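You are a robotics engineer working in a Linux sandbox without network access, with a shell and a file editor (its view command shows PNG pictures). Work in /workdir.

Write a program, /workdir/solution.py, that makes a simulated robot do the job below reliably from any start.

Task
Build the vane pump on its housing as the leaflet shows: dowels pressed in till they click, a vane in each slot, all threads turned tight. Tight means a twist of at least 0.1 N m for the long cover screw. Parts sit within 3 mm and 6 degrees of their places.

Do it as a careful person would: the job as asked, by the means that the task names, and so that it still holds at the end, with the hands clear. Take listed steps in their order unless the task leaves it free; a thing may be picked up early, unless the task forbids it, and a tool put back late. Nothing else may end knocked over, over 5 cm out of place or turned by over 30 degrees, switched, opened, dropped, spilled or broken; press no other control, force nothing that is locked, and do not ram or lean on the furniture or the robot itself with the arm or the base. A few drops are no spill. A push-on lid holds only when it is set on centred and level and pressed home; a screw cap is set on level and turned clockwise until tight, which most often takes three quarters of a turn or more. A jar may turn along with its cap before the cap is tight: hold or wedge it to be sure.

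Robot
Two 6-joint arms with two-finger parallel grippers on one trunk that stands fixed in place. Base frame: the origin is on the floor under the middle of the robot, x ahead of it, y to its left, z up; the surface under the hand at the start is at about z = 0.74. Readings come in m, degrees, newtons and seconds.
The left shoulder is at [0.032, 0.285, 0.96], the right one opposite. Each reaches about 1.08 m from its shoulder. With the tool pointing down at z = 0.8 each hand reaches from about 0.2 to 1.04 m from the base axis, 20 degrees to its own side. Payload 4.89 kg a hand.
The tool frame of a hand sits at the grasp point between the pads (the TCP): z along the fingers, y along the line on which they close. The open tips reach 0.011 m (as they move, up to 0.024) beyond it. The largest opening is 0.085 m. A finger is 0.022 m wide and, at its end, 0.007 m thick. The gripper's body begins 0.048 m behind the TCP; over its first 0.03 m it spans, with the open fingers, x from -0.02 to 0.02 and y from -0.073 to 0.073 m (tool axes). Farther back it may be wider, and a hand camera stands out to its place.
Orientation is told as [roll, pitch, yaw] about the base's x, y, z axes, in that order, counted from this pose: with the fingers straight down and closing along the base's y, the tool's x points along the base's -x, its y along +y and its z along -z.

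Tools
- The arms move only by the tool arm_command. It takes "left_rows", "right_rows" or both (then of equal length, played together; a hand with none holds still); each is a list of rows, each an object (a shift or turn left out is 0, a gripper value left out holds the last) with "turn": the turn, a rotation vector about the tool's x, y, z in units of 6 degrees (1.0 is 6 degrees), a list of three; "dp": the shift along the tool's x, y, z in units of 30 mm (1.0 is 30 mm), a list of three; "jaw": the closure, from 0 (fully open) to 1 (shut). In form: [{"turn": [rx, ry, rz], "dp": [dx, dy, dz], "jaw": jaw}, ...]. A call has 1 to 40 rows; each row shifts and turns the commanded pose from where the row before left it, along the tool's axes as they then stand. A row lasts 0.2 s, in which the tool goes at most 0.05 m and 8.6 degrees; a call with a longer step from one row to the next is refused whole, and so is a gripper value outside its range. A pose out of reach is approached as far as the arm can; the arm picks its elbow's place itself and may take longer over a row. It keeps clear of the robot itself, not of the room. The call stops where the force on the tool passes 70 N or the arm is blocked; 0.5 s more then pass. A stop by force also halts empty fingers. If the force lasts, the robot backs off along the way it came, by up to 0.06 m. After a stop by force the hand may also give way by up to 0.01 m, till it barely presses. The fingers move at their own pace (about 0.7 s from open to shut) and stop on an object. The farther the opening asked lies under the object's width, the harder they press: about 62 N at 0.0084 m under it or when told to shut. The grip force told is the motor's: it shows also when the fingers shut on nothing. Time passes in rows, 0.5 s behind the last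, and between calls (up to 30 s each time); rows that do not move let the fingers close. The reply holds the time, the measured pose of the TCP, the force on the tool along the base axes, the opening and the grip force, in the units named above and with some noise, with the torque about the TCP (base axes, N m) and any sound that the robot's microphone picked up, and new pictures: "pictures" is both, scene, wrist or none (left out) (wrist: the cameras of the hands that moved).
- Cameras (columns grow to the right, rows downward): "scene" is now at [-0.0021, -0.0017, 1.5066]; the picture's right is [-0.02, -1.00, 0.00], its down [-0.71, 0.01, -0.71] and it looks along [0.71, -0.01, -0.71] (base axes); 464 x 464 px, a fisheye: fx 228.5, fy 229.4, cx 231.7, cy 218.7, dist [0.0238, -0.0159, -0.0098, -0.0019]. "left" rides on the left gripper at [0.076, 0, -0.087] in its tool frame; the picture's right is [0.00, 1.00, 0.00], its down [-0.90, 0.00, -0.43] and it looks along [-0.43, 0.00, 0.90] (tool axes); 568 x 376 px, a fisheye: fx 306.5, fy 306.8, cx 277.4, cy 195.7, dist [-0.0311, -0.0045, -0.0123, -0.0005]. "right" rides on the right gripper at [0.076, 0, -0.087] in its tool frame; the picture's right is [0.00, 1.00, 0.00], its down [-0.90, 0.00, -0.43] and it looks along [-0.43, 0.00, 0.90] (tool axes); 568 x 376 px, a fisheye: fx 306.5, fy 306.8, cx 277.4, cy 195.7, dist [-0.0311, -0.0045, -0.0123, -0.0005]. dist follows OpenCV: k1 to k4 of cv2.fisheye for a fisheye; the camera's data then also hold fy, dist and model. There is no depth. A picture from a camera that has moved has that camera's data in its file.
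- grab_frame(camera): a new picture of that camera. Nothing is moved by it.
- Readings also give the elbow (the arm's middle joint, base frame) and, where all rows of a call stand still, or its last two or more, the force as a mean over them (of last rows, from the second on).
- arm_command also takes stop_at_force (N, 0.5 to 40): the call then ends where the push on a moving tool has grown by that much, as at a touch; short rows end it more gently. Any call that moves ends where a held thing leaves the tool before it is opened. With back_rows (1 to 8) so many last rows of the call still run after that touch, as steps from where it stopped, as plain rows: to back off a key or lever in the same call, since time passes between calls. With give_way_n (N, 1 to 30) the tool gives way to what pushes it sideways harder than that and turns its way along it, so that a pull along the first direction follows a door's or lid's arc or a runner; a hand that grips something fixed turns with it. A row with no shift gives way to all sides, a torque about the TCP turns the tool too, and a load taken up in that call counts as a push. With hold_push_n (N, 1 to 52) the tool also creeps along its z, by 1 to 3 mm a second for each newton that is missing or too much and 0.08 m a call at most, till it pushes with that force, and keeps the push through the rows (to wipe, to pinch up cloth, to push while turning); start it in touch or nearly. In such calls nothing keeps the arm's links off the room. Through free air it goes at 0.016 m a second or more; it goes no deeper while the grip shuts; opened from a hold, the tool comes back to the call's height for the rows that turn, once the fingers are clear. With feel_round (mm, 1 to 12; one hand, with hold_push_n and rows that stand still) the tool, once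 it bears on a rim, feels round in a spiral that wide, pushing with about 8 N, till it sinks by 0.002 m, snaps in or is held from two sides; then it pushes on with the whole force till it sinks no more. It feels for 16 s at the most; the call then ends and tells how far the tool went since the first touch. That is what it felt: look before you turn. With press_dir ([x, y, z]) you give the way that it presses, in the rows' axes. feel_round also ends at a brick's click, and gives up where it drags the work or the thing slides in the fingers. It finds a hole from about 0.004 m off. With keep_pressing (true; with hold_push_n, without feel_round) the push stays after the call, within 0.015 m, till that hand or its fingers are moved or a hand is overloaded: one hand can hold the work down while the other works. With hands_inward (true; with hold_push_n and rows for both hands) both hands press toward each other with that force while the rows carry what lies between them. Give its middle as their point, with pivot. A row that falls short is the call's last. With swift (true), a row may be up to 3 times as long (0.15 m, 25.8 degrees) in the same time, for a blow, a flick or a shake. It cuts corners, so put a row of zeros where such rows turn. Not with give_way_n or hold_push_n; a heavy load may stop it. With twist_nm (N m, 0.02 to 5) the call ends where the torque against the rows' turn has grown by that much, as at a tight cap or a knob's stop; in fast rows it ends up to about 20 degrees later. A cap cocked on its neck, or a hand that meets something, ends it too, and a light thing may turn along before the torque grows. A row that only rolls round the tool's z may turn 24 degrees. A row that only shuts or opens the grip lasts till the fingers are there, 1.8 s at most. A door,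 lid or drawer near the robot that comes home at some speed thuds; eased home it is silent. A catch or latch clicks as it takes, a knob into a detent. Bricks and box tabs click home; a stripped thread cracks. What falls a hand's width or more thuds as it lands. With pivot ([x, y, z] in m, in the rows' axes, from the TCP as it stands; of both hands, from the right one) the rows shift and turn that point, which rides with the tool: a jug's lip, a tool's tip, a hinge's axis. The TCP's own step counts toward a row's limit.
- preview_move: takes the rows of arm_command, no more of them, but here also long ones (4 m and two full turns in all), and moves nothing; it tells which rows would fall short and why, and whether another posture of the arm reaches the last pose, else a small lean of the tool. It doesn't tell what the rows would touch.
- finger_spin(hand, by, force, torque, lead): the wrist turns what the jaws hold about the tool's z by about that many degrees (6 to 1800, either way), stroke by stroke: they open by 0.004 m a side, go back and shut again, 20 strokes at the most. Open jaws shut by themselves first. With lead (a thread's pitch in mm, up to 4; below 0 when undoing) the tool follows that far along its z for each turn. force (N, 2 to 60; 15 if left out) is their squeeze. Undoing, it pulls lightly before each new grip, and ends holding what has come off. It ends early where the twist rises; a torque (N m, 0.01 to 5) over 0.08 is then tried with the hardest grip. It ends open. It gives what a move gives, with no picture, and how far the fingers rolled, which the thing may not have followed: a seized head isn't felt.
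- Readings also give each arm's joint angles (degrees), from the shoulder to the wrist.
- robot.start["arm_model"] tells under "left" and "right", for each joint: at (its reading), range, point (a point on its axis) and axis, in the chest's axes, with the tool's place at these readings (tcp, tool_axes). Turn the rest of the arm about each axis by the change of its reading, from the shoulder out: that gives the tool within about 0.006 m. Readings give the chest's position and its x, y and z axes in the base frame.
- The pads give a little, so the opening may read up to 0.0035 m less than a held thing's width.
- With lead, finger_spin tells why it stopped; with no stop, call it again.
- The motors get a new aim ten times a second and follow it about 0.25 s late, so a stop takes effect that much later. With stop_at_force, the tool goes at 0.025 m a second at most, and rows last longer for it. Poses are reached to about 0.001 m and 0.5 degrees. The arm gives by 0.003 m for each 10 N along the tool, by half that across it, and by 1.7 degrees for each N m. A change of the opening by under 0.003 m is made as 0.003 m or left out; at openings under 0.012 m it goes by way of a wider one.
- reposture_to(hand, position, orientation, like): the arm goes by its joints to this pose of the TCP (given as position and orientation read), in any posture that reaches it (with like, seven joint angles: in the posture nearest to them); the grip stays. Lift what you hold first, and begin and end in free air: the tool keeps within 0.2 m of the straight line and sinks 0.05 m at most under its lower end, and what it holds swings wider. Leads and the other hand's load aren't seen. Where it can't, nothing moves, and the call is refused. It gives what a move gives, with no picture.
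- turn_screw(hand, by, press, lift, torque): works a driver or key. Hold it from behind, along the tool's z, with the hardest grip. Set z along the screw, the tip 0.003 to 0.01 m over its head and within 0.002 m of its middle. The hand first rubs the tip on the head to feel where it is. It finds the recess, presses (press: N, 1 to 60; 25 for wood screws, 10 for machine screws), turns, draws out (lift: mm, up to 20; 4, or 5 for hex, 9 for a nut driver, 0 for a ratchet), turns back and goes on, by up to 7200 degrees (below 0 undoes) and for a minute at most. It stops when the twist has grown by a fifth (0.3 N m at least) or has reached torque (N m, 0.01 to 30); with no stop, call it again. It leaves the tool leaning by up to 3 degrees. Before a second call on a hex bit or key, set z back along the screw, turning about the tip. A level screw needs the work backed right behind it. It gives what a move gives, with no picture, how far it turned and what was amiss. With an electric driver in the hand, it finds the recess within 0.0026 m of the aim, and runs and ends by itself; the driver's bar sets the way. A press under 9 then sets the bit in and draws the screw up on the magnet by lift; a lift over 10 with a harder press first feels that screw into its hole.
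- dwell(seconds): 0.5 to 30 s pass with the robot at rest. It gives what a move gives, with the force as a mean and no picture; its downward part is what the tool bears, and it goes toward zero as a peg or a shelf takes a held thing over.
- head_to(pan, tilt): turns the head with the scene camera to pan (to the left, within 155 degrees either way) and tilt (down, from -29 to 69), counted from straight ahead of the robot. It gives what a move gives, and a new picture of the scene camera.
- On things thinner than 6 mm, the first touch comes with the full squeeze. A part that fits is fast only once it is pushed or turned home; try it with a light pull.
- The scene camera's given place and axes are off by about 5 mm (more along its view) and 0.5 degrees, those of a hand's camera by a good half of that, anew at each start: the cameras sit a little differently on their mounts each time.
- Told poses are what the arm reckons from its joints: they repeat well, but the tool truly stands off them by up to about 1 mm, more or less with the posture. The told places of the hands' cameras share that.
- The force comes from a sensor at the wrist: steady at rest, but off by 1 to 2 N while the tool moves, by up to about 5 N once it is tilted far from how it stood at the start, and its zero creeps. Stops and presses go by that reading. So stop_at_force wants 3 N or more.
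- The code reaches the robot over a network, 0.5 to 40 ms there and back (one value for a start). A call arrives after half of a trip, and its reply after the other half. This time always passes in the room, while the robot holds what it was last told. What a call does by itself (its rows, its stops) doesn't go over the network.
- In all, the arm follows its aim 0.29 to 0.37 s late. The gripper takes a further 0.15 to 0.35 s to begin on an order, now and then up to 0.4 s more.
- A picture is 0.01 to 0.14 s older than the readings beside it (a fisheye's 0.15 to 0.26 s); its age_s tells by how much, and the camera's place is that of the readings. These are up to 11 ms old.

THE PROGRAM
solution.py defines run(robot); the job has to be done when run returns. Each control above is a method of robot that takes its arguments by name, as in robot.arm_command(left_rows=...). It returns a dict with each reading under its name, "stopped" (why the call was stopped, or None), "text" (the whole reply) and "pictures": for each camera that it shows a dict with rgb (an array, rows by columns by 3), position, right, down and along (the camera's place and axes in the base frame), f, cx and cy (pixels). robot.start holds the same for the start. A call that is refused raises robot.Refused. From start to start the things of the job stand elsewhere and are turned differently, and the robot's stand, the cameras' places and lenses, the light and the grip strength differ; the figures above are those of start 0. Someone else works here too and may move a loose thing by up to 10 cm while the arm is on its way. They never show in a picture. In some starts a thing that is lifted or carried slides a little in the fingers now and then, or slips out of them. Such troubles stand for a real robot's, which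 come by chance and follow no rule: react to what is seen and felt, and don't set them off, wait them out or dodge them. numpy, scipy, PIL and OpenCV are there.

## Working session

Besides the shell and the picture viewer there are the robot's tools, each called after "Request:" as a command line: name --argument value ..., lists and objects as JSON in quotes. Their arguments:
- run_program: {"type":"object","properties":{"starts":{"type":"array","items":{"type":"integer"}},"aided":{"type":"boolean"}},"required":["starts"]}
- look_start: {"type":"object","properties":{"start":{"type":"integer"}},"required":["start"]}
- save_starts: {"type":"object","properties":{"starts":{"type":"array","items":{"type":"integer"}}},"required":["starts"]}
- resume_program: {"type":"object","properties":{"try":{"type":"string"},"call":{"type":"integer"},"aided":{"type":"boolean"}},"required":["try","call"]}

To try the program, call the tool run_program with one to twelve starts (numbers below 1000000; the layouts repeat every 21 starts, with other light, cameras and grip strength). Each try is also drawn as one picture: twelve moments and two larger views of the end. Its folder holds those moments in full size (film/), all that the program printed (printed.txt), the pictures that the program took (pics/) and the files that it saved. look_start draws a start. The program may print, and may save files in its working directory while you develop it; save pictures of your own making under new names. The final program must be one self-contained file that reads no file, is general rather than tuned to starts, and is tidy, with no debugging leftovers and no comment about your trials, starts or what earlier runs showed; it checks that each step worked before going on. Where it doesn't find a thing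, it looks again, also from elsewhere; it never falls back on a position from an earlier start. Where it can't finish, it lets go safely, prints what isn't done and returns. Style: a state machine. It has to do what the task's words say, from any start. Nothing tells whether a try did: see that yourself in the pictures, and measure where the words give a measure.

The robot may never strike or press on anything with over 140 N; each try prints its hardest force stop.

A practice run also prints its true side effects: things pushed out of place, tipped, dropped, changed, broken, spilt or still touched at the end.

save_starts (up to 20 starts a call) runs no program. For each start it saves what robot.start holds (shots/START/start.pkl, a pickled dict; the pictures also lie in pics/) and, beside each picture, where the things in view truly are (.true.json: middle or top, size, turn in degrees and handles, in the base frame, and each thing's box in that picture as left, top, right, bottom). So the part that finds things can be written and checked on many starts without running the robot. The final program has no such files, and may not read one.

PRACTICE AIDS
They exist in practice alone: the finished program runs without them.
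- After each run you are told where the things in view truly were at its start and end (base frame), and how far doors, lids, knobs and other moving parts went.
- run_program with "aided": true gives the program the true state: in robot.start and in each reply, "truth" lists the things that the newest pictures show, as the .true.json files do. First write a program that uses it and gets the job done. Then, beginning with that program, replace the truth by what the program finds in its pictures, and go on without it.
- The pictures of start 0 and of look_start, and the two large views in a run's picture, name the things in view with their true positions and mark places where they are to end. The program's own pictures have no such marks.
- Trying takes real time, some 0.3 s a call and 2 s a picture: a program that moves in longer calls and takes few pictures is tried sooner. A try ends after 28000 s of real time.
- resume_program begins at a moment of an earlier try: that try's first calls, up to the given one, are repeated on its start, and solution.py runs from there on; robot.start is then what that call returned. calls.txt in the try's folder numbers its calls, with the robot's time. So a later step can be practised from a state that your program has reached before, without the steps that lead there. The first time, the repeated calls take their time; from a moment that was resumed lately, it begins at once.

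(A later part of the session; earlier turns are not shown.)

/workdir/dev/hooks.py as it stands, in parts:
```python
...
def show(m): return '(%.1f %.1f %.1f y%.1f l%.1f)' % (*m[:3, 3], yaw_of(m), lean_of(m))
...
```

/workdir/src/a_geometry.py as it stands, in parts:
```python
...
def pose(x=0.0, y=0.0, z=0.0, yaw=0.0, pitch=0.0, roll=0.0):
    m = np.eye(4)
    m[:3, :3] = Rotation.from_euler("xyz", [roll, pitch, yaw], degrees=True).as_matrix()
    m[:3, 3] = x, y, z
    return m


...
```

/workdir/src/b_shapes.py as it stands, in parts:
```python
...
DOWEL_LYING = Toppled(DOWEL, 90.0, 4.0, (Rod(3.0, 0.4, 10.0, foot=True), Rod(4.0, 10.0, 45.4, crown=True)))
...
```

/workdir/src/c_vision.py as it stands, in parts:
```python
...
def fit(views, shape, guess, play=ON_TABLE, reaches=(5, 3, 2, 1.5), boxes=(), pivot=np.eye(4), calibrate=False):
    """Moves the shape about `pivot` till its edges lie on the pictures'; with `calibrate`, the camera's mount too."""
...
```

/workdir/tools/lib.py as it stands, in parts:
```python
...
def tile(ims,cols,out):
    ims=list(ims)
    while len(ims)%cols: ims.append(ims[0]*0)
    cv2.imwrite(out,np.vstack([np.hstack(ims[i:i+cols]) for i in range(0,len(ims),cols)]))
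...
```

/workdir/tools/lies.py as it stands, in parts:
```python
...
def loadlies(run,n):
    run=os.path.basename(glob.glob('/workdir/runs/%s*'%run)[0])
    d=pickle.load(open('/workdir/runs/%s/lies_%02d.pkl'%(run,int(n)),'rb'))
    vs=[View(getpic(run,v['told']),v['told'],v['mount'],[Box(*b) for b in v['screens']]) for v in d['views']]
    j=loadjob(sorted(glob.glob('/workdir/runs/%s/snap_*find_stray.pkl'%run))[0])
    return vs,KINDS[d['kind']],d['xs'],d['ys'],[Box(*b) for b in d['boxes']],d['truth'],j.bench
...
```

```bash
cd /workdir; cat src/h_job.py
```

```text
# ----------------------------------------------------------------------------------------------------- the job

STEPS = ((SEAL, 1, "set_seal"), (DOWEL, 2, "set_dowel"), (PLATE, 1, "set_plate"), (RING, 1, "set_ring"),
         (ROTOR, 1, "set_rotor"), (VANE, 6, "set_vane"), (COVER, 1, "set_cover"), (SCREW, 2, "set_screw"))
PRESSED = {SEAL: "press_seal", DOWEL: "press_dowel"}
LAYERS = (PLATE, RING, COVER)
SURVEY = ((756, 400, 0), (756, 240, 0), (756, 80, 0), (870, 80, -14), (870, 240, -14), (870, 400, -14))  # x, y, pitch
SURVEY_SHIFTS = ((0, 0), (-50, 70), (-70, -60))
WIDE_LOOKS = ((40, 0, 170), (0, 0, 170), (40, 0, 250), (-50, 0, 200))
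NEAR_LOOKS = ((40, 0, 50), (45, 0, 80), (10, 0, 80), (45, 0, 130), (0, 0, 130), (-40, 0, 130), (40, 0, 250))
PATIENCE = 6  # setbacks in a row
MOST_STATES = 160  # the whole job takes about 50


class Job(Workplace):
    """The state machine. Each state does one step, checks it and names the next."""

    def __init__(self, robot):
        super().__init__(robot)
        self.surveys = 0
        self.overview = []
        self.setbacks = 0
        self.furthest = 0

    def run(self, state="survey"):
        for _ in range(MOST_STATES):
            snapshot(self, state)  # dev
            try:
                state = getattr(self, state)()
            except (Setback, self.robot.Refused) as setback:
                print(f"{state}: {setback}")
                trace(f"!! {state}: {setback}")  # dev
                self.setbacks += 1
                state = "recover"
            if state == "done" or self.setbacks > PATIENCE:
                break
        snapshot(self, "done")  # dev
        if state != "done":
            self.give_up()

    def choose(self):
        """Names the first step of the leaflet that is not done."""
        done = sum(1 + thing.fast for thing in self.built())
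        if done > self.furthest:
            self.furthest, self.setbacks = done, 0
        if any(thing.shape.tilt for thing in self.bench.things):
            return "stand_up"
        if self.built(SCREW) and all(screw.fast for screw in self.bench.all(SCREW)):
            return "finish"
        if self.strain(self.housing.pose) > LONGEST_STRETCH - 8:
            return "move_housing"
        for shape, count, state in STEPS:
            if shape in PRESSED and not all(thing.fast for thing in self.built(shape)):
                return PRESSED[shape]
            if len(self.built(shape)) < count:
                return state
        return "tighten"

    def recover(self):
        for arm in self.arms:
            if arm.held:
                self.put_back(arm)
        return "find_stray" if any(thing.strayed and thing is not self.housing for thing in self.bench.things) else "survey"

    def finish(self):
        for arm in self.arms:
            if arm.held:
                self.put_back(arm)
            self.park(arm)
        print("The pump is built.")
        return "done"

    def give_up(self):
        for arm in self.arms:
            for step in (self.put_back, self.lay_down, self.park):
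                with contextlib.suppress(Setback, self.robot.Refused):
                    if arm.held or step == self.park:
                        step(arm)
        missing = [f"{count - len(self.built(shape))} x {shape.name} not built in"
                   for shape, count, _ in STEPS if len(self.built(shape)) < count]
        loose = [f"{thing.shape.name} not fast" for thing in self.built() if thing.shape in (SEAL, DOWEL, SCREW) and not thing.fast]
        print("Not done:", "; ".join(missing + loose) or "tidying up")

    def lay_down(self, arm):
        """Lets go of the held thing on whatever is under it."""
        arm.feel((0, 0, TABLE - arm.aim[2, 3]), force=5.0)
        self.release(arm, arm.at @ inverse(arm.held.grip), 10.0)

    # ------------------------------------------------------------------------------------------ the pump so far

    @property
    def housing(self):
        return self.bench.one(HOUSING)

    def built(self, *shapes):
        return [thing for thing in self.bench.things
                if thing.host and thing.host is self.housing and (not shapes or thing.shape in shapes)]

    def spare(self, shape):
        return next(thing for thing in self.bench.all(shape) if thing.host is not self.housing)

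    def pump_shape(self):
        """What the pump looks like from above."""
        top = max(self.built(*LAYERS), key=lambda layer: layer.seat[2, 3], default=None)
        if top is None:
            return HOUSING
        return Shape("pump", edges_at(top.seat, top.shape.face), HOUSING.solids, cores=HOUSING.cores,
                     more=FLANGE + [edges_at(top.seat, edges) for edges in top.shape.more])

    def strain(self, m):
        """How far an arm has to stretch at most to work on a pump that stands there."""
        needs = [(arm, 200.0) for arm in self.arms] + [(self.handiest(self.bench.one(STAND).pose), 330.0)]
        return max(arm.posture(aimed(DOWN, m[:3, 3], (45, 0, height))).stretch for arm, height in needs)

    def sight_pump(self, arm, orientation):
        """Measures where the pump stands, from close by."""
        shape, spots = self.pump_shape(), CLOSE_LOOKS
        if arm.held and arm.held.shape is DRIVER:
            spots = ((45, 0, 260), (60, 0, 290))
        elif arm.held and arm.held.shape in LAYERS:
            spots = CLOSE_LOOKS[1:]
        for m in itertools.islice(self.vantage(arm, carry(self.housing.pose, (0, 0, shape.face[0, 2])), orientation, spots), 2):
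            self.travel(arm, m)
            view = self.look(arm)
            match = fit([view], shape, self.housing.pose, reaches=(6, 4, 2, 1.5), boxes=self.in_the_way(arm, self.housing))
            trace(f"   pump {np.round(step_between(self.housing.pose, match.pose)[[0, 1, 5]], 2)} sup {match.support:.2f} seen {match.seen:.2f}")  # dev
            if match.support > 0.55 and match.seen > 0.3:
                self.bench.shift(self.housing, pose(*match.pose[:2, 3], TABLE, yaw_of(match.pose)))
                return view
        raise Setback("the pump is not where it was")

    # -------------------------------------------------------------------------------------------- getting ready

    def survey(self):
        """Looks over the whole bench with both hands, from other places each time."""
        dx, dy = SURVEY_SHIFTS[self.surveys % len(SURVEY_SHIFTS)]
        self.surveys += 1
        self.overview = []
        for arm in self.arms:
            self.park(arm)
        for arm in self.arms:
            self.overview.append([])
            for x, y, pitch in SURVEY:
                arm.move(pose(x + dx, (y + dy) * arm.side, TABLE + 305 - 1.4 * pitch, pitch=pitch) @ DOWN, opening=FULL_OPENING)
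                self.overview[-1].append(arm.look())
            self.park(arm)
        return "take_stock"

    def take_stock(self):
        views, pump = sum(self.overview, []), self.pump_shape()
        elsewhere = [thing.shape.upright for thing in self.bench.things if thing.shape.tilt or thing.pose[2, 3] > TABLE + 5]
        wanted = [pump] + [shape for shape in LOOSE[1:] + RACKS if shape not in elsewhere]
        found = recognise(self.overview, wanted) | find_stand(views)
        for shape, m in found.items():
            thing = self.bench.one(HOUSING if shape is pump else shape)
            trace(f"   {shape.name} {show(m)}")  # dev
            if thing is None:
                thing = Thing(shape, with_socket_ahead(views, m) if shape is DOWEL_RACK else m)
                kind, seats = STOCK.get(shape, (None, []))
                self.bench.things += [thing] + [Thing(kind, thing.pose @ seat, thing, seat) for seat in seats]
            elif shape not in STOCK:
                self.bench.shift(thing, min(turned_alike(shape, m), key=lambda m: abs(step_between(thing.pose, m)[5])))
        missing = [shape for shape in wanted + [STAND] if shape not in found and not (shape in STOCK and self.bench.one(shape))]
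        if missing:
            thing = self.bench.one(missing[0])
            raise thing.missed("is not found") if thing and self.arms[-1].calibrated else Setback(f"no {missing[0].name} is found")
        self.bench.chart(self.overview)
        return "choose" if all(arm.calibrated for arm in self.arms) else "calibrate"

    def calibrate(self):
        stand = self.bench.one(STAND)
        for arm in self.arms:
            if not arm.calibrated:
                parts = [thing for thing in self.bench.things if thing.shape in LAYERS + (HOUSING,)]
                parts.sort(key=lambda thing: max(arm.stretch_to(thing.pose), 700) - 25 * (thing.shape is HOUSING)
                           - 0.5 * min(apart(thing.pose, stand.pose), 260))
                self.calibrate_on(arm, parts[self.setbacks // 2 % len(parts)])
        for thing in self.bench.things:
            if thing.host is None:
                self.bench.shift(thing, search_near(sum(self.overview, []), thing.shape, thing.pose, 12.0))
                trace(f"   {thing.shape.name} {show(thing.pose)}")  # dev
        self.bench.chart(self.overview)
        return "choose"

    def move_housing(self):
        """Stands the housing where both arms can work on it."""
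        candidates = [pose(x, y, TABLE, yaw) for x, y, yaw
                      in itertools.product(range(660, 830, 10), range(-200, 201, 10), (0, 30, -30, 60, -60, 90))]
        candidates = [m for m in candidates if self.strain(m) < LONGEST_STRETCH - 14]
        loose = [thing for thing in self.bench.things if thing.shape in LOOSE[1:] and thing.host is None]
        loose.sort(key=lambda thing: apart(thing.pose, pose(720.0)))
        for blockers in itertools.chain(*(itertools.combinations(loose, count) for count in range(4))):
            spots = sorted(self.bench.spots(HOUSING, candidates, [self.housing, *blockers]),
                           key=lambda spot: self.strain(spot[1]) - 2 * min(spot[0], 45))
            if spots:
                break
        else:
            raise Setback("there is no place for the housing")
        trace(f"   spots {[(round(s[0]), show(s[1])) for s in spots[:2]]} {[b.shape.name for b in blockers]}")  # dev
        if blockers:
            self.draw_near(blockers[0], keep_free=spots[0][1])
            return "choose"
        for _, spot in spots[:6]:
            plan = self.plan(self.housing, turned_alike(HOUSING, spot), HOLDS[HOUSING].grips())
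            if plan:
                arm, grip, goal = plan
                self.take(arm, self.housing, grip)
                self.set_down(arm, goal)
                view = self.look(arm)
                self.locate(arm, self.housing, view, within=10.0)
                return "choose"
        self.drag(self.housing)
        return "choose"

    # ------------------------------------------------------------------------------------------ things that fell

    def find_stray(self):
        """Looks for a thing round where it was last known to be; if that has failed, all over the bench."""
        thing = next(thing for thing in self.bench.things if thing.strayed and thing is not self.housing)
        kind = thing.shape.upright
        if thing.misses % 2:
            self.survey()
            views, area = sum(self.overview, []), (BENCH_X, BENCH_Y)
        else:
            views, area = self.views_round(pose(*thing.pose[:2, 3], TABLE + kind.height), WIDE_LOOKS), around(thing.pose, 130.0)
        thing.misses += 1
        rack, seats = self.bench.vacancies(kind)
        for seat in seats:
            match = fit(views, kind, rack.pose @ seat, (1, 1, 0.3, 0.05, 0.05, 2), (2, 1.5), self.in_the_way(self.arms[0], thing))
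            trace(f"   seat {match.support:.2f} {match.seen:.2f}")  # dev
            if match.support > 0.6 and match.seen > 0.3:
                thing.shape, thing.host, thing.seat = kind, rack, seat
                return self.found(thing, rack.pose @ seat)
        tried, sightings = [], []
        for guess, shape in likely_lies(views, kind, *area, self.bench):
            if len(tried) < 3 and guess.support > 0.4 and all(apart(guess.pose, m) > 20 for m in tried):
                tried.append(guess.pose)
                close = self.views_round(raised(guess.pose, shape.height), NEAR_LOOKS)
                sightings += likely_lies(close, kind, *around(guess.pose, 14.0), self.bench)[:1]
                if sightings and sightings[-1][0].support > 0.6:
                    break
        for match, shape in sorted(sightings, key=lambda entry: -entry[0].support):
            if match.support > 0.45:
                thing.shape = shape
                return self.found(thing, pose(*match.pose[:3, 3], yaw_of(match.pose)))
        raise Setback(f"the {kind.name} is not found")

    def found(self, thing, m):
        self.bench.shift(thing, m)
        thing.misses = 0
        return "choose"

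    def stand_up(self):
        """Turns a toppled thing upright in the air; where no grip does that, into a lie that is nearer to it."""
        thing = next(thing for thing in self.bench.things if thing.shape.tilt)
        shape = thing.shape
        rack, seats = self.bench.vacancies(shape.upright)
        for then in [other for other in lies_of(shape) if other.tilt < shape.tilt] + [shape]:
            racked = then in (DOWEL, SCREW, DRIVER)
            if racked:
                goals = [m for seat in seats for m in turned_alike(then, rack.pose @ seat)]
            else:
                goals = [m for m in self.handy_spots(thing, then) if not then.tilt or abs(yaw_of(m)) > 85]
            turn = then.lie @ inverse(shape.lie)
            grips = list(HOLDS[shape].grips(shape, then))
            for thing.pose in turned_alike(shape, thing.pose):
                plan = self.plan(thing, [goal @ turn for goal in goals], grips)
                if plan:
                    arm, grip, goal = plan
                    trace(f"   turn to {then.tilt} {arm.hand} take {show(thing.pose @ grip @ DOWN)} put {show(goal @ grip @ DOWN)}")  # dev
                    self.take(arm, thing, grip)
                    thing.take_as(then)
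                    if racked:
                        thing.host, thing.seat = rack, inverse(rack.pose) @ goal @ inverse(turn)
                        self.put_back(arm)
                    else:
                        self.set_down(arm, goal @ inverse(turn))
                    if not then.tilt:
                        return "choose"
                    thing.stray()
                    return "find_stray"
        self.drag(thing)
        thing.stray()
        return "find_stray"

    # ---------------------------------------------------------------------------------------- the leaflet's steps

    def fetch(self, thing, places, lift):
        """Gets the thing into a hand that can bring it `lift` over one of the places; tells the arm and that place."""
        hold = HOLDS[thing.shape]
        for _ in range(5):
            goals = [raised(self.housing.pose @ place, lift) for place in places]
            arm = next((arm for arm in self.arms if arm.held is thing), None)
            if arm:
                goal = self.best_goal(arm, thing, thing.grip, goals)
                if goal is not None:
                    return arm, inverse(self.housing.pose) @ raised(goal, -lift)
                break
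            plan = self.plan(thing, goals, hold.grips(hold.steepest))
            if plan:
                trace(f"   plan {plan[0].hand} take {show(thing.pose @ plan[1] @ DOWN)} put {show(plan[2] @ plan[1] @ DOWN)}")  # dev
                self.take(plan[0], thing, plan[1])
            elif thing.host is None:
                self.draw_near(thing)
        raise Setback(f"no arm can bring the {thing.shape.name} to its place")

    def bring(self, thing, places, entry, lift=0.0):
        """Holds the thing over that one of the places which suits the arm. `entry` is how high over its place it
        first meets the pump, `lift` how high over it the fingers let go."""
        arm, place = self.fetch(thing, places, lift)
        view = self.sight_pump(arm, self.housing.pose @ place @ thing.grip)
        self.check_grip(arm, view)
        if thing.shape is VANE:
            self.sight_rotor(arm, view)
            place = min(self.free_slots(), key=lambda slot: apart(slot, place))
        height = max(entry + 10, self.pump_shape().face[0, 2] + 8 - place[2, 3])
        self.travel(arm, raised(self.housing.pose @ place, height) @ thing.grip)
        self.check_grip(arm, self.look(arm))
        return arm, place

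    def leave(self, arm, place):
        arm.held.host, arm.held.seat = self.housing, place
        self.release(arm, self.housing.pose @ place, 8.0)

    def build_in(self, thing, places, entry, rest=0.0, force=10.0):
        arm, place = self.bring(thing, places, entry, rest)
        self.lower(arm, self.housing.pose @ place, entry, rest, force)
        self.leave(arm, place)
        return arm

    def set_seal(self):
        seal = self.spare(SEAL)
        arm, place = self.bring(seal, turned_alike(SEAL, pose(0, 0, 26)), 8.0, lift=6.0)
        arm.settle(raised(self.housing.pose @ place, 11) @ seal.grip)
        arm.feel((0, 0, -5.5), force=3.5, stride=0.7)
        self.over(arm, self.housing.pose @ place)  # dev
        self.leave(arm, place)
        return "choose"

    def press_seal(self):
        """Presses the seal in till the fingertips stand as low on it as on the housing's face."""
        seal = self.bench.one(SEAL)
        arm = min(self.arms, key=lambda arm: apart(arm.at, seal.pose))
        view = self.sight_pump(arm, arm.upright_at(seal.pose))
        level = [fit([view], SEAL, search_near([view], SEAL, raised(seal.pose, z), 6.0), reaches=(3, 2, 1.5)) for z in (7.5, 0.0)]
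        trace(f"   seal {np.round(step_between(seal.pose, level[0].pose), 2)} {level[0].support:.2f} {level[1].support:.2f}")  # dev
        if max(match.support for match in level) < 0.94 and self.setbacks < 3:
            return self.lift_seal(arm, seal, view)
        arm.correct_level(self.touch(arm, carry(self.housing.pose, (-34, 0, 34)), 8.0))
        arm.move(raised(arm.aim, 25))
        top = carry(seal.pose, (0, 0, 8))
        left = self.touch(arm, top, 12.0)
        for force in (40, 50, 50):
            if left > 0.8 and apart(arm.at, seal.pose) < 4:
                arm.press(25, feel_round=2)
                arm.press(force)
                left = self.tips_over(arm, top)
        seal.fast = left <= 0.8 and apart(arm.at, seal.pose) < 4
        arm.move(raised(arm.aim, 40))
        if not seal.fast:
            raise Setback("the lip seal does not go home")
        return "choose"

    def lift_seal(self, arm, seal, view):
        """Takes a seal that has tipped into its bore out again, by the two sides that are still level."""
        middle, yaws = pose(*carry(seal.pose, (0, 0, 9.7))), np.arange(0, 360, 20)
        supports = [fit([view], SEAL, middle @ pose(yaw=yaw, pitch=17) @ pose(z=-4), (1, 1, 0.5, 1, 3, 0.1), (3, 2, 1.5)).support
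                    for yaw in yaws]
        yaw = yaws[sum(np.roll(supports, turn) for turn in (-1, 0, 1)).argmax()]
        trace(f"   tipped {yaw} {np.round(supports, 1)}")  # dev
        grip = next(HOLDS[SEAL].grips())[0]
        places = [middle @ pose(z=-3.2, yaw=yaw + turn) for turn in (0, 180)]
        seal.pose = min(places, key=lambda m: abs(arm.posture(m @ grip).twist))
        self.setbacks += 1
        self.travel(arm, raised(seal.pose @ grip, 30), HOLDS[SEAL].width + HOLDS[SEAL].spare)
        self.grasp(arm, seal, grip)
        seal.host = None
        self.put_back(arm)
        return "choose"

    def set_dowel(self):
        dowel = self.spare(DOWEL)
        x, y = DOWEL_HOLES[len(self.built(DOWEL))]
        arm, place = self.bring(dowel, turned_alike(DOWEL, pose(x, y, 24)), 10.0, lift=4.0)
        clicks = arm.clicks
        self.lower(arm, self.housing.pose @ place, 10.0, 6.4, 14.0)
        if arm.clicks == clicks:
            arm.press(24)
        self.over(arm, self.housing.pose @ place)  # dev
        dowel.fast = arm.clicks > clicks
        self.leave(arm, place)
        return "choose"

    def press_dowel(self):
        dowel = next(dowel for dowel in self.built(DOWEL) if not dowel.fast)
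        arm = min(self.arms, key=lambda arm: apart(arm.at, dowel.pose))
        if apart(arm.at, dowel.pose) > 20:
            self.sight_pump(arm, arm.upright_at(dowel.pose))
        top, clicks = carry(dowel.pose, (0, 0, 46)), arm.clicks
        self.touch(arm, top, 12.0)
        arm.push_to_click()
        dowel.fast = arm.clicks > clicks or abs(self.touch(arm, top, 6.0)) < 1.0
        arm.move(raised(arm.aim, 30))
        if not dowel.fast:
            raise Setback("the dowel has not clicked")
        return "choose"

    def set_layer(self, shape, height, entry):
        arm = self.build_in(self.spare(shape), turned_alike(shape, pose(0, 0, height)), entry)
        self.sight_pump(arm, arm.aim)
        return "choose"

    def set_plate(self):
        return self.set_layer(PLATE, 34.0, 36.0)

    def set_ring(self):
        return self.set_layer(RING, 42.0, 28.0)

    def set_rotor(self):
        arm = self.build_in(self.spare(ROTOR), turned_alike(ROTOR, pose(0, 0, 23)), 20.0)
        self.sight_rotor(arm, self.sight_pump(arm, arm.aim))
        return "choose"

    def sight_rotor(self, arm, view):
        """Measures how the rotor stands in the pump."""
        rotor = self.bench.one(ROTOR)
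        boxes = self.in_the_way(arm, self.housing, *self.built())
        match = fit([view], ROTOR, rotor.pose, (1, 1, 0.3, 0.05, 0.05, 10), (4, 3, 2, 1.5), boxes)
        trace(f"   rotor {np.round(step_between(rotor.pose, match.pose), 2)} {match.support:.2f}")  # dev
        if match.support < 0.5:
            raise Setback("the rotor does not sit in its place")
        rotor.pose = pose(*match.pose[:2, 3], rotor.pose[2, 3], yaw_of(match.pose))
        rotor.seat = inverse(self.housing.pose) @ rotor.pose

    def free_slots(self):
        slots = [m @ pose(15.0, 0, 19) for m in turned_alike(ROTOR, self.bench.one(ROTOR).seat)]
        return [slot for slot in slots if all(apart(slot, vane.seat) > 7 for vane in self.built(VANE))]

    def set_vane(self):
        vane = self.spare(VANE)
        goals = [raised(self.housing.pose @ slot, 10) for slot in self.free_slots()]
        if not self.plan(vane, goals, HOLDS[VANE].grips(1.0)):
            vane.pose = vane.pose @ pose(yaw=180)
            vane.seat = vane.seat @ pose(yaw=180) if vane.host else None
        self.build_in(vane, self.free_slots(), 20.0, rest=10.0, force=5.0)
        return "choose"

    def set_cover(self):
        return self.set_layer(COVER, 62.0, 12.0)

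    def set_screw(self):
        x, y = SCREW_HOLES[len(self.built(SCREW))]
        self.build_in(self.spare(SCREW), turned_alike(SCREW, pose(x, y, 27)), 45.0, rest=7.0, force=6.0)
        return "choose"

    def tighten(self):
        """Runs a screw down with the electric driver till its clutch clicks."""
        screw = next(screw for screw in self.built(SCREW) if not screw.fast)
        places = [screw.seat @ pose(0, 0, 49, yaw) for yaw in range(0, 360, 15)]
        arm, place = self.bring(self.bench.one(DRIVER), places, 12.0, lift=12.0)
        head = self.housing.pose @ place
        for attempt in range(5):
            arm.settle(raised(shifted(head, spiral(attempt, 2.5)), 12.5) @ arm.held.grip, within=0.8)
            clicks = arm.clicks
            arm.take_note(self.robot.turn_screw(hand=arm.hand, by=3600, press=10, lift=4, torque=0.2))
            arm.take_aim()
            self.check_grip(arm, self.look(arm))
            screw.fast = self.over(arm, head) < 0.0 and arm.clicks > clicks
            arm.move(backed(arm.aim, 30), stride=15.0)
            if screw.fast:
                return "choose"
        raise Setback("the screw does not get tight")


def run(robot):
    Job(robot).run()
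```

```bash
cd /workdir; cat dev/hooks.py dev/p.py dev/x7.py; cat tools/lies.py tools/lib.py
```

```text
# ---- development hooks
import pickle as _pickle, base64 as _b64, zlib as _zlib, traceback as _tb, time as _time
_S = {"calls": 0, "time": 0.0, "fits": [], "truth": None}
def show(m): return '(%.1f %.1f %.1f y%.1f l%.1f)' % (*m[:3, 3], yaw_of(m), lean_of(m))
_LOG = open("log.txt", "w", buffering=1)
def trace(text): _LOG.write("%4d #%-3d %s\n" % (_S["calls"], len(_S["fits"]) - 1, text))
class _Robot:
    def __init__(s, r): s._r = r; s.start = r.start; s.Refused = r.Refused
    def __getattr__(s, n):
        f = getattr(s._r, n)
        def g(**k):
            _S["calls"] += 1
            if _S["calls"] - _S.get("first", 0) > _S.get("most", 1100): raise RuntimeError("dev guard: too many calls")
            r = f(**k)
            _S["time"] = r.get("time", _S["time"])
            if r.get("truth"): _S["truth"] = r["truth"]
            extra = [l for l in r["text"].split("\n") if n != "grab_frame" and not l.startswith(("time", "left_", "right_", "chest", "head", "stopped", "Stopped")) and l.strip() and "joints allow" not in l and "stops so far" not in l]
            st = r.get("stopped")
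            if st and "changed by as much as was asked" in st: st = None
            extra = [l for l in extra if l != r.get("stopped")]
            if st or extra: trace("      [%s] %s %s" % (n, str(st)[:250], " | ".join(extra)[:400]))
            return r
        return g
_view_init = View.__init__
def _vi(self, *a): _view_init(self, *a); self.call = _S["calls"]
View.__init__ = _vi
_fit = fit
def _shape_data(sh): return dict(name=sh.name, face=sh.face, more=sh.more, period=sh.period, rods=[vars(r) for r in sh.rods], solids=[(b.frame, b.half) for b in sh.solids], cores=[(b.frame, b.half) for b in sh.cores])
def fit(views, shape, guess, *a, **k):
    k.update(zip(("play", "reaches", "boxes"), a))
    vs = [dict(call=v.call, told=v.told.copy(), mount=v.mount.copy(), screens=[(b.frame, b.half) for b in v.screens]) for v in views]
    r = _fit(views, shape, guess, **k)
    if shape.tilt or len(_S["fits"]) > 1500: return r
    if "boxes" in k: k = dict(k, boxes=[(b.frame, b.half) for b in k["boxes"]])
    _S["fits"].append(dict(call=_S["calls"], views=vs, shape=_shape_data(shape), guess=guess.copy(), k=k, pose=r.pose.copy(), support=r.support, seen=r.seen))
    return r
_SHAPES = {v.name: v for v in list(globals().values()) if isinstance(v, Shape)}
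class _P(_pickle.Pickler):
    def persistent_id(s, o):
        if isinstance(o, Shape) and _SHAPES.get(o.name) is o: return "S" + o.name
        if isinstance(o, _Robot): return "R"
        if isinstance(o, type) and o.__name__ in globals() and globals()[o.__name__] is o and o.__module__ == __name__: return "C" + o.__name__
        if isinstance(o, dict) and "text" in o and "stopped" in o: return "D"
_NAMES = {"housing": "vane pump housing", "lip seal": "lip seal", "port plate": "bronze port plate", "cam ring": "cam ring", "rotor": "slotted rotor", "cover": "vane pump cover", "vane": "carbon vane", "dowel": "stepped dowel", "screw": "long cover screw", "driver": "electric cross screwdriver"}
_look = Workplace.look
def _lk(self, arm):
    v = _look(self, arm)
    T = _S["truth"]
    if T:
        for th in self.bench.things:
            if th.strayed or th.shape.name not in _NAMES or (th.host is not None and th.host.grip is not None): continue
            c = carry(th.pose, (0, 0, 153 if th.shape is DRIVER else th.shape.height / 2))
            ts = [t for t in T if t["name"] == _NAMES[th.shape.name]]
            if not ts: continue
            t = min(ts, key=lambda t: size(1000 * np.array(t["centre"]) - c)); d = 1000 * np.array(t["centre"]) - c
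            many = th.shape in (VANE, DOWEL, SCREW)
            if th is arm.held:
                if size(d) > 2.2 or t["tilt"] > (3 if th.shape is VANE else 2): trace(f"   ?? HELD {th.shape.name} off(tool) {np.round(arm.at[:3, :3].T @ d, 1)} tilt {t['tilt']} dyaw {wrapped(t['yaw'] - yaw_of(th.pose), th.shape.period or 1):.0f}")
            elif (size(d) > 8 and not many) or t["tilt"] > 3:
                key = (id(th), tuple(t["centre"]))
                if key not in _S: _S[key] = 1; trace(f"   ?? MOVED {th.shape.name} by {np.round(d)} at {t['centre']} yaw {t['yaw']} tilt {t['tilt']}")
    return v
Workplace.look = _lk
def snapshot(job, state):
    if state == "choose": return
    if state not in ("take_stock", "calibrate"): job.overview = []
    trace("== %s  t=%.0f cpu=%.0f" % (state, _S["time"], _time.process_time()))
    with open("snap_%04d_%s.pkl" % (_S["calls"], state), "wb") as f: _P(f).dump(job.__dict__)
def run(robot):
    robot = _Robot(robot)
    job = Job.__new__(Job)
    try:
        if RESUME:
            import io
            class U(_pickle.Unpickler):
                def persistent_load(s, p): return {"S": lambda: _SHAPES[p[1:]], "R": lambda: robot, "C": lambda: globals()[p[1:]], "D": lambda: robot.start}[p[0]]()
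            try: job.__init__(robot)
            except KeyError: pass
            job.__dict__.update(U(io.BytesIO(_zlib.decompress(_b64.b64decode(RESUME[2])))).load())
            _S["calls"] = _S["first"] = RESUME[0]
            job.run(RESUME[1])
        else:
            job.__init__(robot); job.run()
    except Exception as e: trace(_tb.format_exc()); print("EXC", repr(e))
    finally: _pickle.dump(_S["fits"], open("fits.pkl", "wb"))

_release = Workplace.release
def _rl(self, arm, m, widen):
    if _S["truth"]: self.look(arm)
    return _release(self, arm, m, widen)
Workplace.release = _rl
SEED=1; DROPS=[(ROTOR,1),(DOWEL,1),(VANE,1),(SCREW,1),(SEAL,1),(ROTOR,2),(VANE,2),(DOWEL,3)]
# drop practice: DROPS = [(shape, rows after the lift, ...)]
import random as _random
_rng = _random.Random(SEED)
def _truths(self, arm, kind):
    return [(np.round(1000 * np.array(t["centre"])).astype(int).tolist(), t["yaw"], t["tilt"]) for t in _S["truth"] if t["name"] == _NAMES[kind.name]]
_found = Job.found
def _fd(self, thing, m):
    c = carry(m @ thing.shape.lie, (0, 0, thing.shape.upright.height / 2))
    ts = sorted(_truths(self, None, thing.shape.upright), key=lambda t: size(np.array(t[0]) - c))
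    trace(f"   FOUND {thing.shape.name} {thing.shape.tilt} {np.round(c, 1)} yaw {yaw_of(m):.0f} host {thing.host and thing.host.shape.name} truth {ts[:1]}")
    return _found(self, thing, m)
Job.found = _fd
def _drop(self):
    if not DROPS: return "done"
    kind, row = DROPS.pop(0)
    thing = self.spare(kind); hold = HOLDS[kind]
    trace(f"-- DROP {kind.name} row {row} from {show(thing.pose)}")
    places = turned_alike(kind, pose(0, 0, 80))
    arm, place = self.fetch(thing, places, 0.0)
    goal = next(self.vantage(arm, carry(self.housing.pose, (0, 0, 34)), self.housing.pose @ place @ thing.grip))
    way = []
    for stop in self.bench.route(arm, goal, arm.opening): way += arm.between(way[-1] if way else arm.aim, stop) + [stop]
    way = [arm.aim] * max(-row, 0) + way + way[-1:] * 4
    rows = []
    for m in way:
        step = step_between(arm.aim, m); rows.append({"dp": (step[:3] / 30).tolist(), "turn": (step[3:] / 6).tolist()}); arm.aim = m
    k = min(max(row, 0), len(rows) - 4); rows[k]["jaw"] = float(1 - (hold.width + 6) / FULL_OPENING)
    arm.read(self.robot.arm_command(**{f"{arm.hand}_rows": rows[:k + 4]})); arm.take_aim()
    thing.pose = arm.at @ inverse(thing.grip); arm.held = None; thing.stray(); self.setbacks = 0
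    return "find_stray"
Job.drop = _drop
_choose = Job.choose
def _ch(self):
    state = _choose(self)
    return state if state == "stand_up" else "drop"
Job.choose = _ch
def _gu(self):
    for arm in self.arms: trace(f"GIVE UP {[(t.shape.name, show(t.pose)) for t in self.bench.things if t.strayed]}")
Job.give_up = _gu
_likely = likely_lies
def likely_lies(views, kind, xs, ys, bench):
    r = _likely(views, kind, xs, ys, bench); boxes = bench.boxes()
    _S["n"] = _S.get("n", 0) + 1
    d = dict(kind=kind.name, xs=xs, ys=ys, boxes=[(b.frame, b.half) for b in boxes], truth=_truths(None, None, kind),
             views=[dict(told=v.told, mount=v.mount, screens=[(b.frame, b.half) for b in v.screens]) for v in views])
    _pickle.dump(d, open("lies_%02d.pkl" % _S["n"], "wb"))
    trace(f"      lies {_S['n']}: " + "; ".join(f"{s.tilt:.0f} ({m.pose[0,3]:.0f} {m.pose[1,3]:.0f} {m.pose[2,3]:.0f} y{yaw_of(m.pose):.0f}) {m.support:.2f}/{m.score:.2f}" for m, s in r[:4]))
    trace(f"      truth {[t for t in d['truth'] if t[2] > 3 or kind not in (VANE, DOWEL, SCREW)]}")
    return r
"""lies.py run:n ... : reruns likely_lies, overlays the best"""
from dbg import *
KINDS={s.name:s for s in (ROTOR,SEAL,DOWEL,VANE,SCREW,PLATE,RING,COVER,DRIVER)}
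def loadlies(run,n):
    run=os.path.basename(glob.glob('/workdir/runs/%s*'%run)[0])
    d=pickle.load(open('/workdir/runs/%s/lies_%02d.pkl'%(run,int(n)),'rb'))
    vs=[View(getpic(run,v['told']),v['told'],v['mount'],[Box(*b) for b in v['screens']]) for v in d['views']]
    j=loadjob(sorted(glob.glob('/workdir/runs/%s/snap_*find_stray.pkl'%run))[0])
    return vs,KINDS[d['kind']],d['xs'],d['ys'],[Box(*b) for b in d['boxes']],d['truth'],j.bench
def draw(v,sh,m,W=250,label=''):
    E=edges_at(m,sh.seen_from(carry(inverse(m),v.frame[:3,3]))); E=E[v.sees(E[:,:3],[c.at(m) for c in sh.cores])]
    q=v.pixels(E[:,:3]); c=v.pixels(carry(m,(0,0,sh.height/2)))
    S=float(np.clip(W/1.5/max(np.ptp(q,axis=0).max(),10),1,7)) if len(q) else 3
    M=np.array([[S,0,W/2-S*c[0]],[0,S,W/2-S*c[1]]]); im=cv2.warpAffine((255*(v.rgb.clip(0,255)/255)**0.75).astype(np.uint8)[:,:,::-1],M,(W,W),flags=cv2.INTER_CUBIC)
    if len(q):
        uv,n,f=v.trace(E,2.5); ok=f&(np.abs(((uv-q)*n).sum(1))<1.6)
        for p,o in zip(q,ok): cv2.circle(im,tuple(np.round((M[:,:2]@p+M[:,2])*16).astype(int)),14,(0,255,0) if o else (0,0,255),-1,cv2.LINE_AA,4)
    cv2.putText(im,label,(3,12),0,.4,(0,255,255)); return im
if __name__=='__main__':
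    ims=[]
    for a in sys.argv[1:]:
        vs,kind,xs,ys,boxes,truth,bench=loadlies(*a.split(':')); t=time.time()
        bench.boxes=lambda: boxes; r=likely_lies(vs,kind,xs,ys,bench)
        print(a,'%.1fs'%(time.time()-t),"; ".join(f"{s.tilt:.0f}/{s.height:.0f} ({m.pose[0,3]:.0f} {m.pose[1,3]:.0f} {m.pose[2,3]:.0f} y{yaw_of(m.pose):.0f}) {m.support:.2f}/{m.score:.2f}" for m,s in r[:4]),[t for t in truth if t[2]>3])
        if r: ims+=[draw(v,r[0][1],r[0][0].pose,label=a) for v in vs[:3]]
    tile(ims,min(6,len(ims)),'/workdir/view/a.png')
import glob,pickle,time,sys
trace=lambda *a,**k: None
_src=''.join(open(f).read() for f in sorted(glob.glob('/workdir/src/[a-y]_*.py')))
exec(compile(_src,'lib','exec'),globals())
CAM_IN_TOOL=np.eye(4); CAM_IN_TOOL[:3,:3]=np.array([[0,1,0],[-.9043,0,-.427],[-.427,0,.9043]]).T; CAM_IN_TOOL[:3,3]=76,0,-87
def loadview(f,mount=None,opening=85.2):
    r=pickle.load(open(f,'rb')); p=list(r['pictures'].values())[0]
    v=View(p,told_place(p),np.zeros(6) if mount is None else mount,[])
    v.tool=v.told@inverse(CAM_IN_TOOL); v.screens=[b.at(v.tool) for b in fingers(opening,2.0)]
    v.truth=r.get('truth'); return v
def overlay(v,items,S=2,crop=None,flip=True):
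    im=cv2.resize(v.rgb.clip(0,255).astype(np.uint8)[:,:,::-1],None,fx=S,fy=S,interpolation=cv2.INTER_CUBIC)
    allq=[]
    for shape,m in items:
        P=carry(m,shape.seen_from(carry(inverse(m),v.frame[:3,3]))[:,:3]); ok=v.sees(P,[c.at(m) for c in shape.cores]); q=v.pixels(P); allq.append(q)
        for p,o in zip(q,ok):
            if np.abs(p).max()<2000: cv2.circle(im,tuple(np.round(((p+.5)*S-.5)*16).astype(int)),13,(0,0,255) if o else (255,0,255),-1,cv2.LINE_AA,4)
    if crop:
        c=np.vstack(allq).mean(0)*S; w,h=crop
        x0=int(np.clip(c[0]-w/2,0,im.shape[1]-w)); y0=int(np.clip(c[1]-h/2,0,im.shape[0]-h)); im=im[y0:y0+h,x0:x0+w]
    return im[::-1,::-1].copy() if flip else im
def tile(ims,cols,out):
    ims=list(ims)
    while len(ims)%cols: ims.append(ims[0]*0)
    cv2.imwrite(out,np.vstack([np.hstack(ims[i:i+cols]) for i in range(0,len(ims),cols)]))
def show(m): return '(%.1f %.1f %.1f y%.1f l%.1f)'%(*m[:3,3],yaw_of(m),lean_of(m))

def loadjob(f):
    G=globals(); SH={v.name:v for v in G.values() if isinstance(v,Shape)}
    class U(pickle.Unpickler):
        def persistent_load(s,p): return {"S":lambda:SH.get(p[1:],STAND),"R":lambda:None,"C":lambda:G[p[1:]],"D":lambda:None}[p[0]]()
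    j=Job.__new__(Job); j.__dict__.update(U(open(f,'rb')).load()); return j
```

```bash
cd /workdir; grep -E 'DROP|lies|truth|FOUND|!!|==' runs/038_*/log.txt | cut -c1-260 | head -50; cat tools/dbg.py | head -30
```

```text
  86 #-1  == drop  t=0 cpu=0
  86 #-1  -- DROP rotor row 1 from (1013.6 345.0 740.0 y42.9 l0.0)
  98 #1   == find_stray  t=189 cpu=1
 104 #7         lies 1: 141 (854 401 760 y97) 0.50/0.23; 90 (889 302 740 y180) 0.36/0.17; 0 (862 388 760 y15) 0.35/0.15; 51 (840 395 760 y-96) 0.32/0.30
 104 #7         truth [([1137, 331, 760], 7.0, 51)]
 110 #7         lies 2: 141 (852 410 760 y-128) 0.19/0.15; 90 (846 413 760 y-59) 0.17/0.14; 141 (852 411 760 y52) 0.16/0.15; 51 (841 398 760 y127) 0.15/0.21
 110 #7         truth [([1137, 331, 760], 7.0, 51)]
 110 #7   !! find_stray: the rotor is not found
 110 #7   == recover  t=218 cpu=9
 110 #7   == find_stray  t=218 cpu=9
 137 #11        lies 3: 51 (1136 331 740 y171) 0.74/0.17; 90 (1139 333 740 y-178) 0.61/0.20; 51 (1159 341 740 y177) 0.61/0.14; 141 (1127 334 740 y23) 0.60/0.16
 137 #11        truth [([1137, 331, 760], 7.0, 51)]
 143 #13        lies 4: 51 (1138 332 740 y175) 0.70/0.23; 141 (1150 326 740 y3) 0.47/0.21; 0 (1149 334 740 y5) 0.43/0.16; 141 (1148 342 740 y1) 0.43/0.20
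 143 #13        truth [([1137, 331, 760], 7.0, 51)]
 143 #13     FOUND toppled rotor 51.0 [1137.9  332.   760. ] yaw 175 host None truth [([1137, 331, 760], 7.0, 51)]
 143 #13  == stand_up  t=298 cpu=110
 154 #13  == drop  t=325 cpu=111
 154 #13  -- DROP dowel row 1 from (917.9 224.6 753.0 y88.8 l0.0)
 162 #15  == find_stray  t=336 cpu=111
 168 #27        lies 5: 0 (745 14 773 y0) 0.59/0.42; 90 (741 1 773 y-0) 0.59/0.30; 90 (741 1 773 y178) 0.59/0.30; 90 (776 -10 747 y94) 0.55/0.34
 168 #27        truth [([894, 144, 744], -2.0, 90)]
 174 #33        lies 6: 90 (756 8 747 y-7) 0.55/0.17; 90 (756 8 747 y173) 0.49/0.17; 90 (739 8 773 y83) 0.34/0.20; 90 (739 8 773 y-93) 0.32/0.20
 174 #33        truth [([894, 144, 744], -2.0, 90)]
 181 #35        lies 7: 90 (776 -15 747 y-90) 0.26/0.33; 90 (776 -16 747 y90) 0.25/0.33; 90 (768 -24 774 y82) 0.17/0.22; 90 (766 -5 774 y122) 0.16/0.16
 181 #35        truth [([894, 144, 744], -2.0, 90)]
 187 #39        lies 8: 90 (704 -13 747 y86) 0.44/0.36; 90 (704 -13 747 y-93) 0.43/0.36; 90 (723 8 747 y14) 0.36/0.17; 90 (724 8 747 y-167) 0.29/0.17
 187 #39        truth [([894, 144, 744], -2.0, 90)]
 187 #39     FOUND toppled dowel 90.0 [755.8   8.4 751. ] yaw -7 host None truth [([894, 144, 744], -2.0, 90)]
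 187 #39  == stand_up  t=390 cpu=116
 187 #39  !! stand_up: the toppled dowel is out of reach
 187 #39  == recover  t=390 cpu=118
 187 #39  == survey  t=390 cpu=118
 214 #39  == take_stock  t=429 cpu=119
 214 #48  == stand_up  t=429 cpu=135
 214 #48  !! stand_up: the toppled dowel is out of reach
 214 #48  == recover  t=429 cpu=136
 214 #48  == survey  t=429 cpu=136
 240 #48  == take_stock  t=480 cpu=137
 240 #57  == stand_up  t=480 cpu=153
 240 #57  !! stand_up: the toppled dowel is out of reach
 240 #57  == recover  t=480 cpu=155
 240 #57  == survey  t=480 cpu=155
 266 #57  == take_stock  t=529 cpu=155
 266 #66  == stand_up  t=529 cpu=171
 266 #66  !! stand_up: the toppled dowel is out of reach
 266 #66  == recover  t=529 cpu=173
 266 #66  == survey  t=529 cpu=173
 292 #66  == take_stock  t=578 cpu=173
 292 #75  == stand_up  t=578 cpu=189
 292 #75  !! stand_up: the toppled dowel is out of reach
"""dbg.py run i j k ... [S=4] [W=280] : overlays fits"""
from lib import *
import json,os
_J={}
def getpic(run,told):
    if run not in _J: _J[run]=[(f,json.load(open(f))) for f in sorted(glob.glob('/workdir/runs/%s/pics/*t.json'%run)) if 'true' not in f]
    f,p=min(_J[run],key=lambda e: size(np.array(e[1]['position'][:2])*1000-told[:2,3])+0.05*abs(e[1]['position'][2]*1000-told[2,3])+100*size(np.array(e[1]['right'])-told[:3,0]))
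    p=dict(p); p['rgb']=cv2.imread(f[:-5]+'.png')[:,:,::-1].copy(); p['dist']=np.array(p['dist']); return p
def offset(run):
    import re
    m=re.search(r'RESUME=\((\d+)',open('/workdir/runs/%s/solution.py'%run).read()); return int(m[1]) if m else 0
def load(run,i,F=None):
    f=(F or pickle.load(open('/workdir/runs/%s/fits.pkl'%run,'rb')))[i]; vs=[]
    for d in f['views']:
        v=View(getpic(run,d['told']),d['told'],d['mount'],[Box(*b) for b in d['screens']]); vs.append(v)
    s=f['shape']; sh=Shape(s['name'],s['face'],[Box(*b) for b in s['solids']],s['period'],s['more'],[Rod(**r) for r in s['rods']],[Box(*b) for b in s['cores']])
    k=dict(f['k'])
    if 'boxes' in k: k['boxes']=[Box(*b) for b in k['boxes']]
    return f,vs,sh,k
def pair(v,sh,m,boxes,S,W,label='',dots=True):
    im=cv2.resize((255*(v.rgb.clip(0,255)/255)**0.75).astype(np.uint8)[:,:,::-1],None,fx=S,fy=S,interpolation=cv2.INTER_CUBIC)
    P=carry(m,sh.seen_from(carry(inverse(m),v.frame[:3,3]))[:,:3]); ok=v.sees(P,[c.at(m) for c in sh.cores]+list(boxes)); q=v.pixels(P)
    if dots:
      for p,o in zip(q,ok):
        if o: cv2.circle(im,tuple(np.round(((p+.5)*S-.5)*16).astype(int)),12,(0,0,255) if sh.name!='lip seal' else (0,255,0),-1,cv2.LINE_AA,4)
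    c=q.mean(0)*S; x0=int(np.clip(c[0]-W/2,0,im.shape[1]-W)); y0=int(np.clip(c[1]-W/2,0,im.shape[0]-W))
    im=im[y0:y0+W,x0:x0+W][::-1,::-1].copy(); cv2.putText(im,label,(3,12),0,.45,(0,255,255)); return im
if __name__=='__main__':
    o=dict(S='0',W='280',C='4',D='1'); o.update(a.split('=') for a in sys.argv[2:] if '=' in a); ims=[]
    for a in sys.argv[2:]:
```

```bash
cd /workdir/tools; cat > t26.py <<'E'
from lies import *
vs,kind,xs,ys,boxes,truth,bench=loadlies('038',5)
m=pose(894,144,740,-2)
for t in (0,180):
    r=fit(vs,DOWEL_LYING,m@pose(yaw=t),(3,3,.3,.05,.05,6),(3,2,1.5)); print(show(r.pose),r.support,r.seen)
ims=[v.rgb.clip(0,255).astype(np.uint8)[::-1,::-1,::-1] for v in vs]
tile(ims+[ims[0]*0],2,'/workdir/view/a.png')
E
python t26.py
```

```text
(894.0 143.8 740.0 y-1.9 l0.0) 0.03535353535353535 1.0
(894.0 143.5 740.0 y177.9 l0.0) 0.05392156862745098 1.0
```

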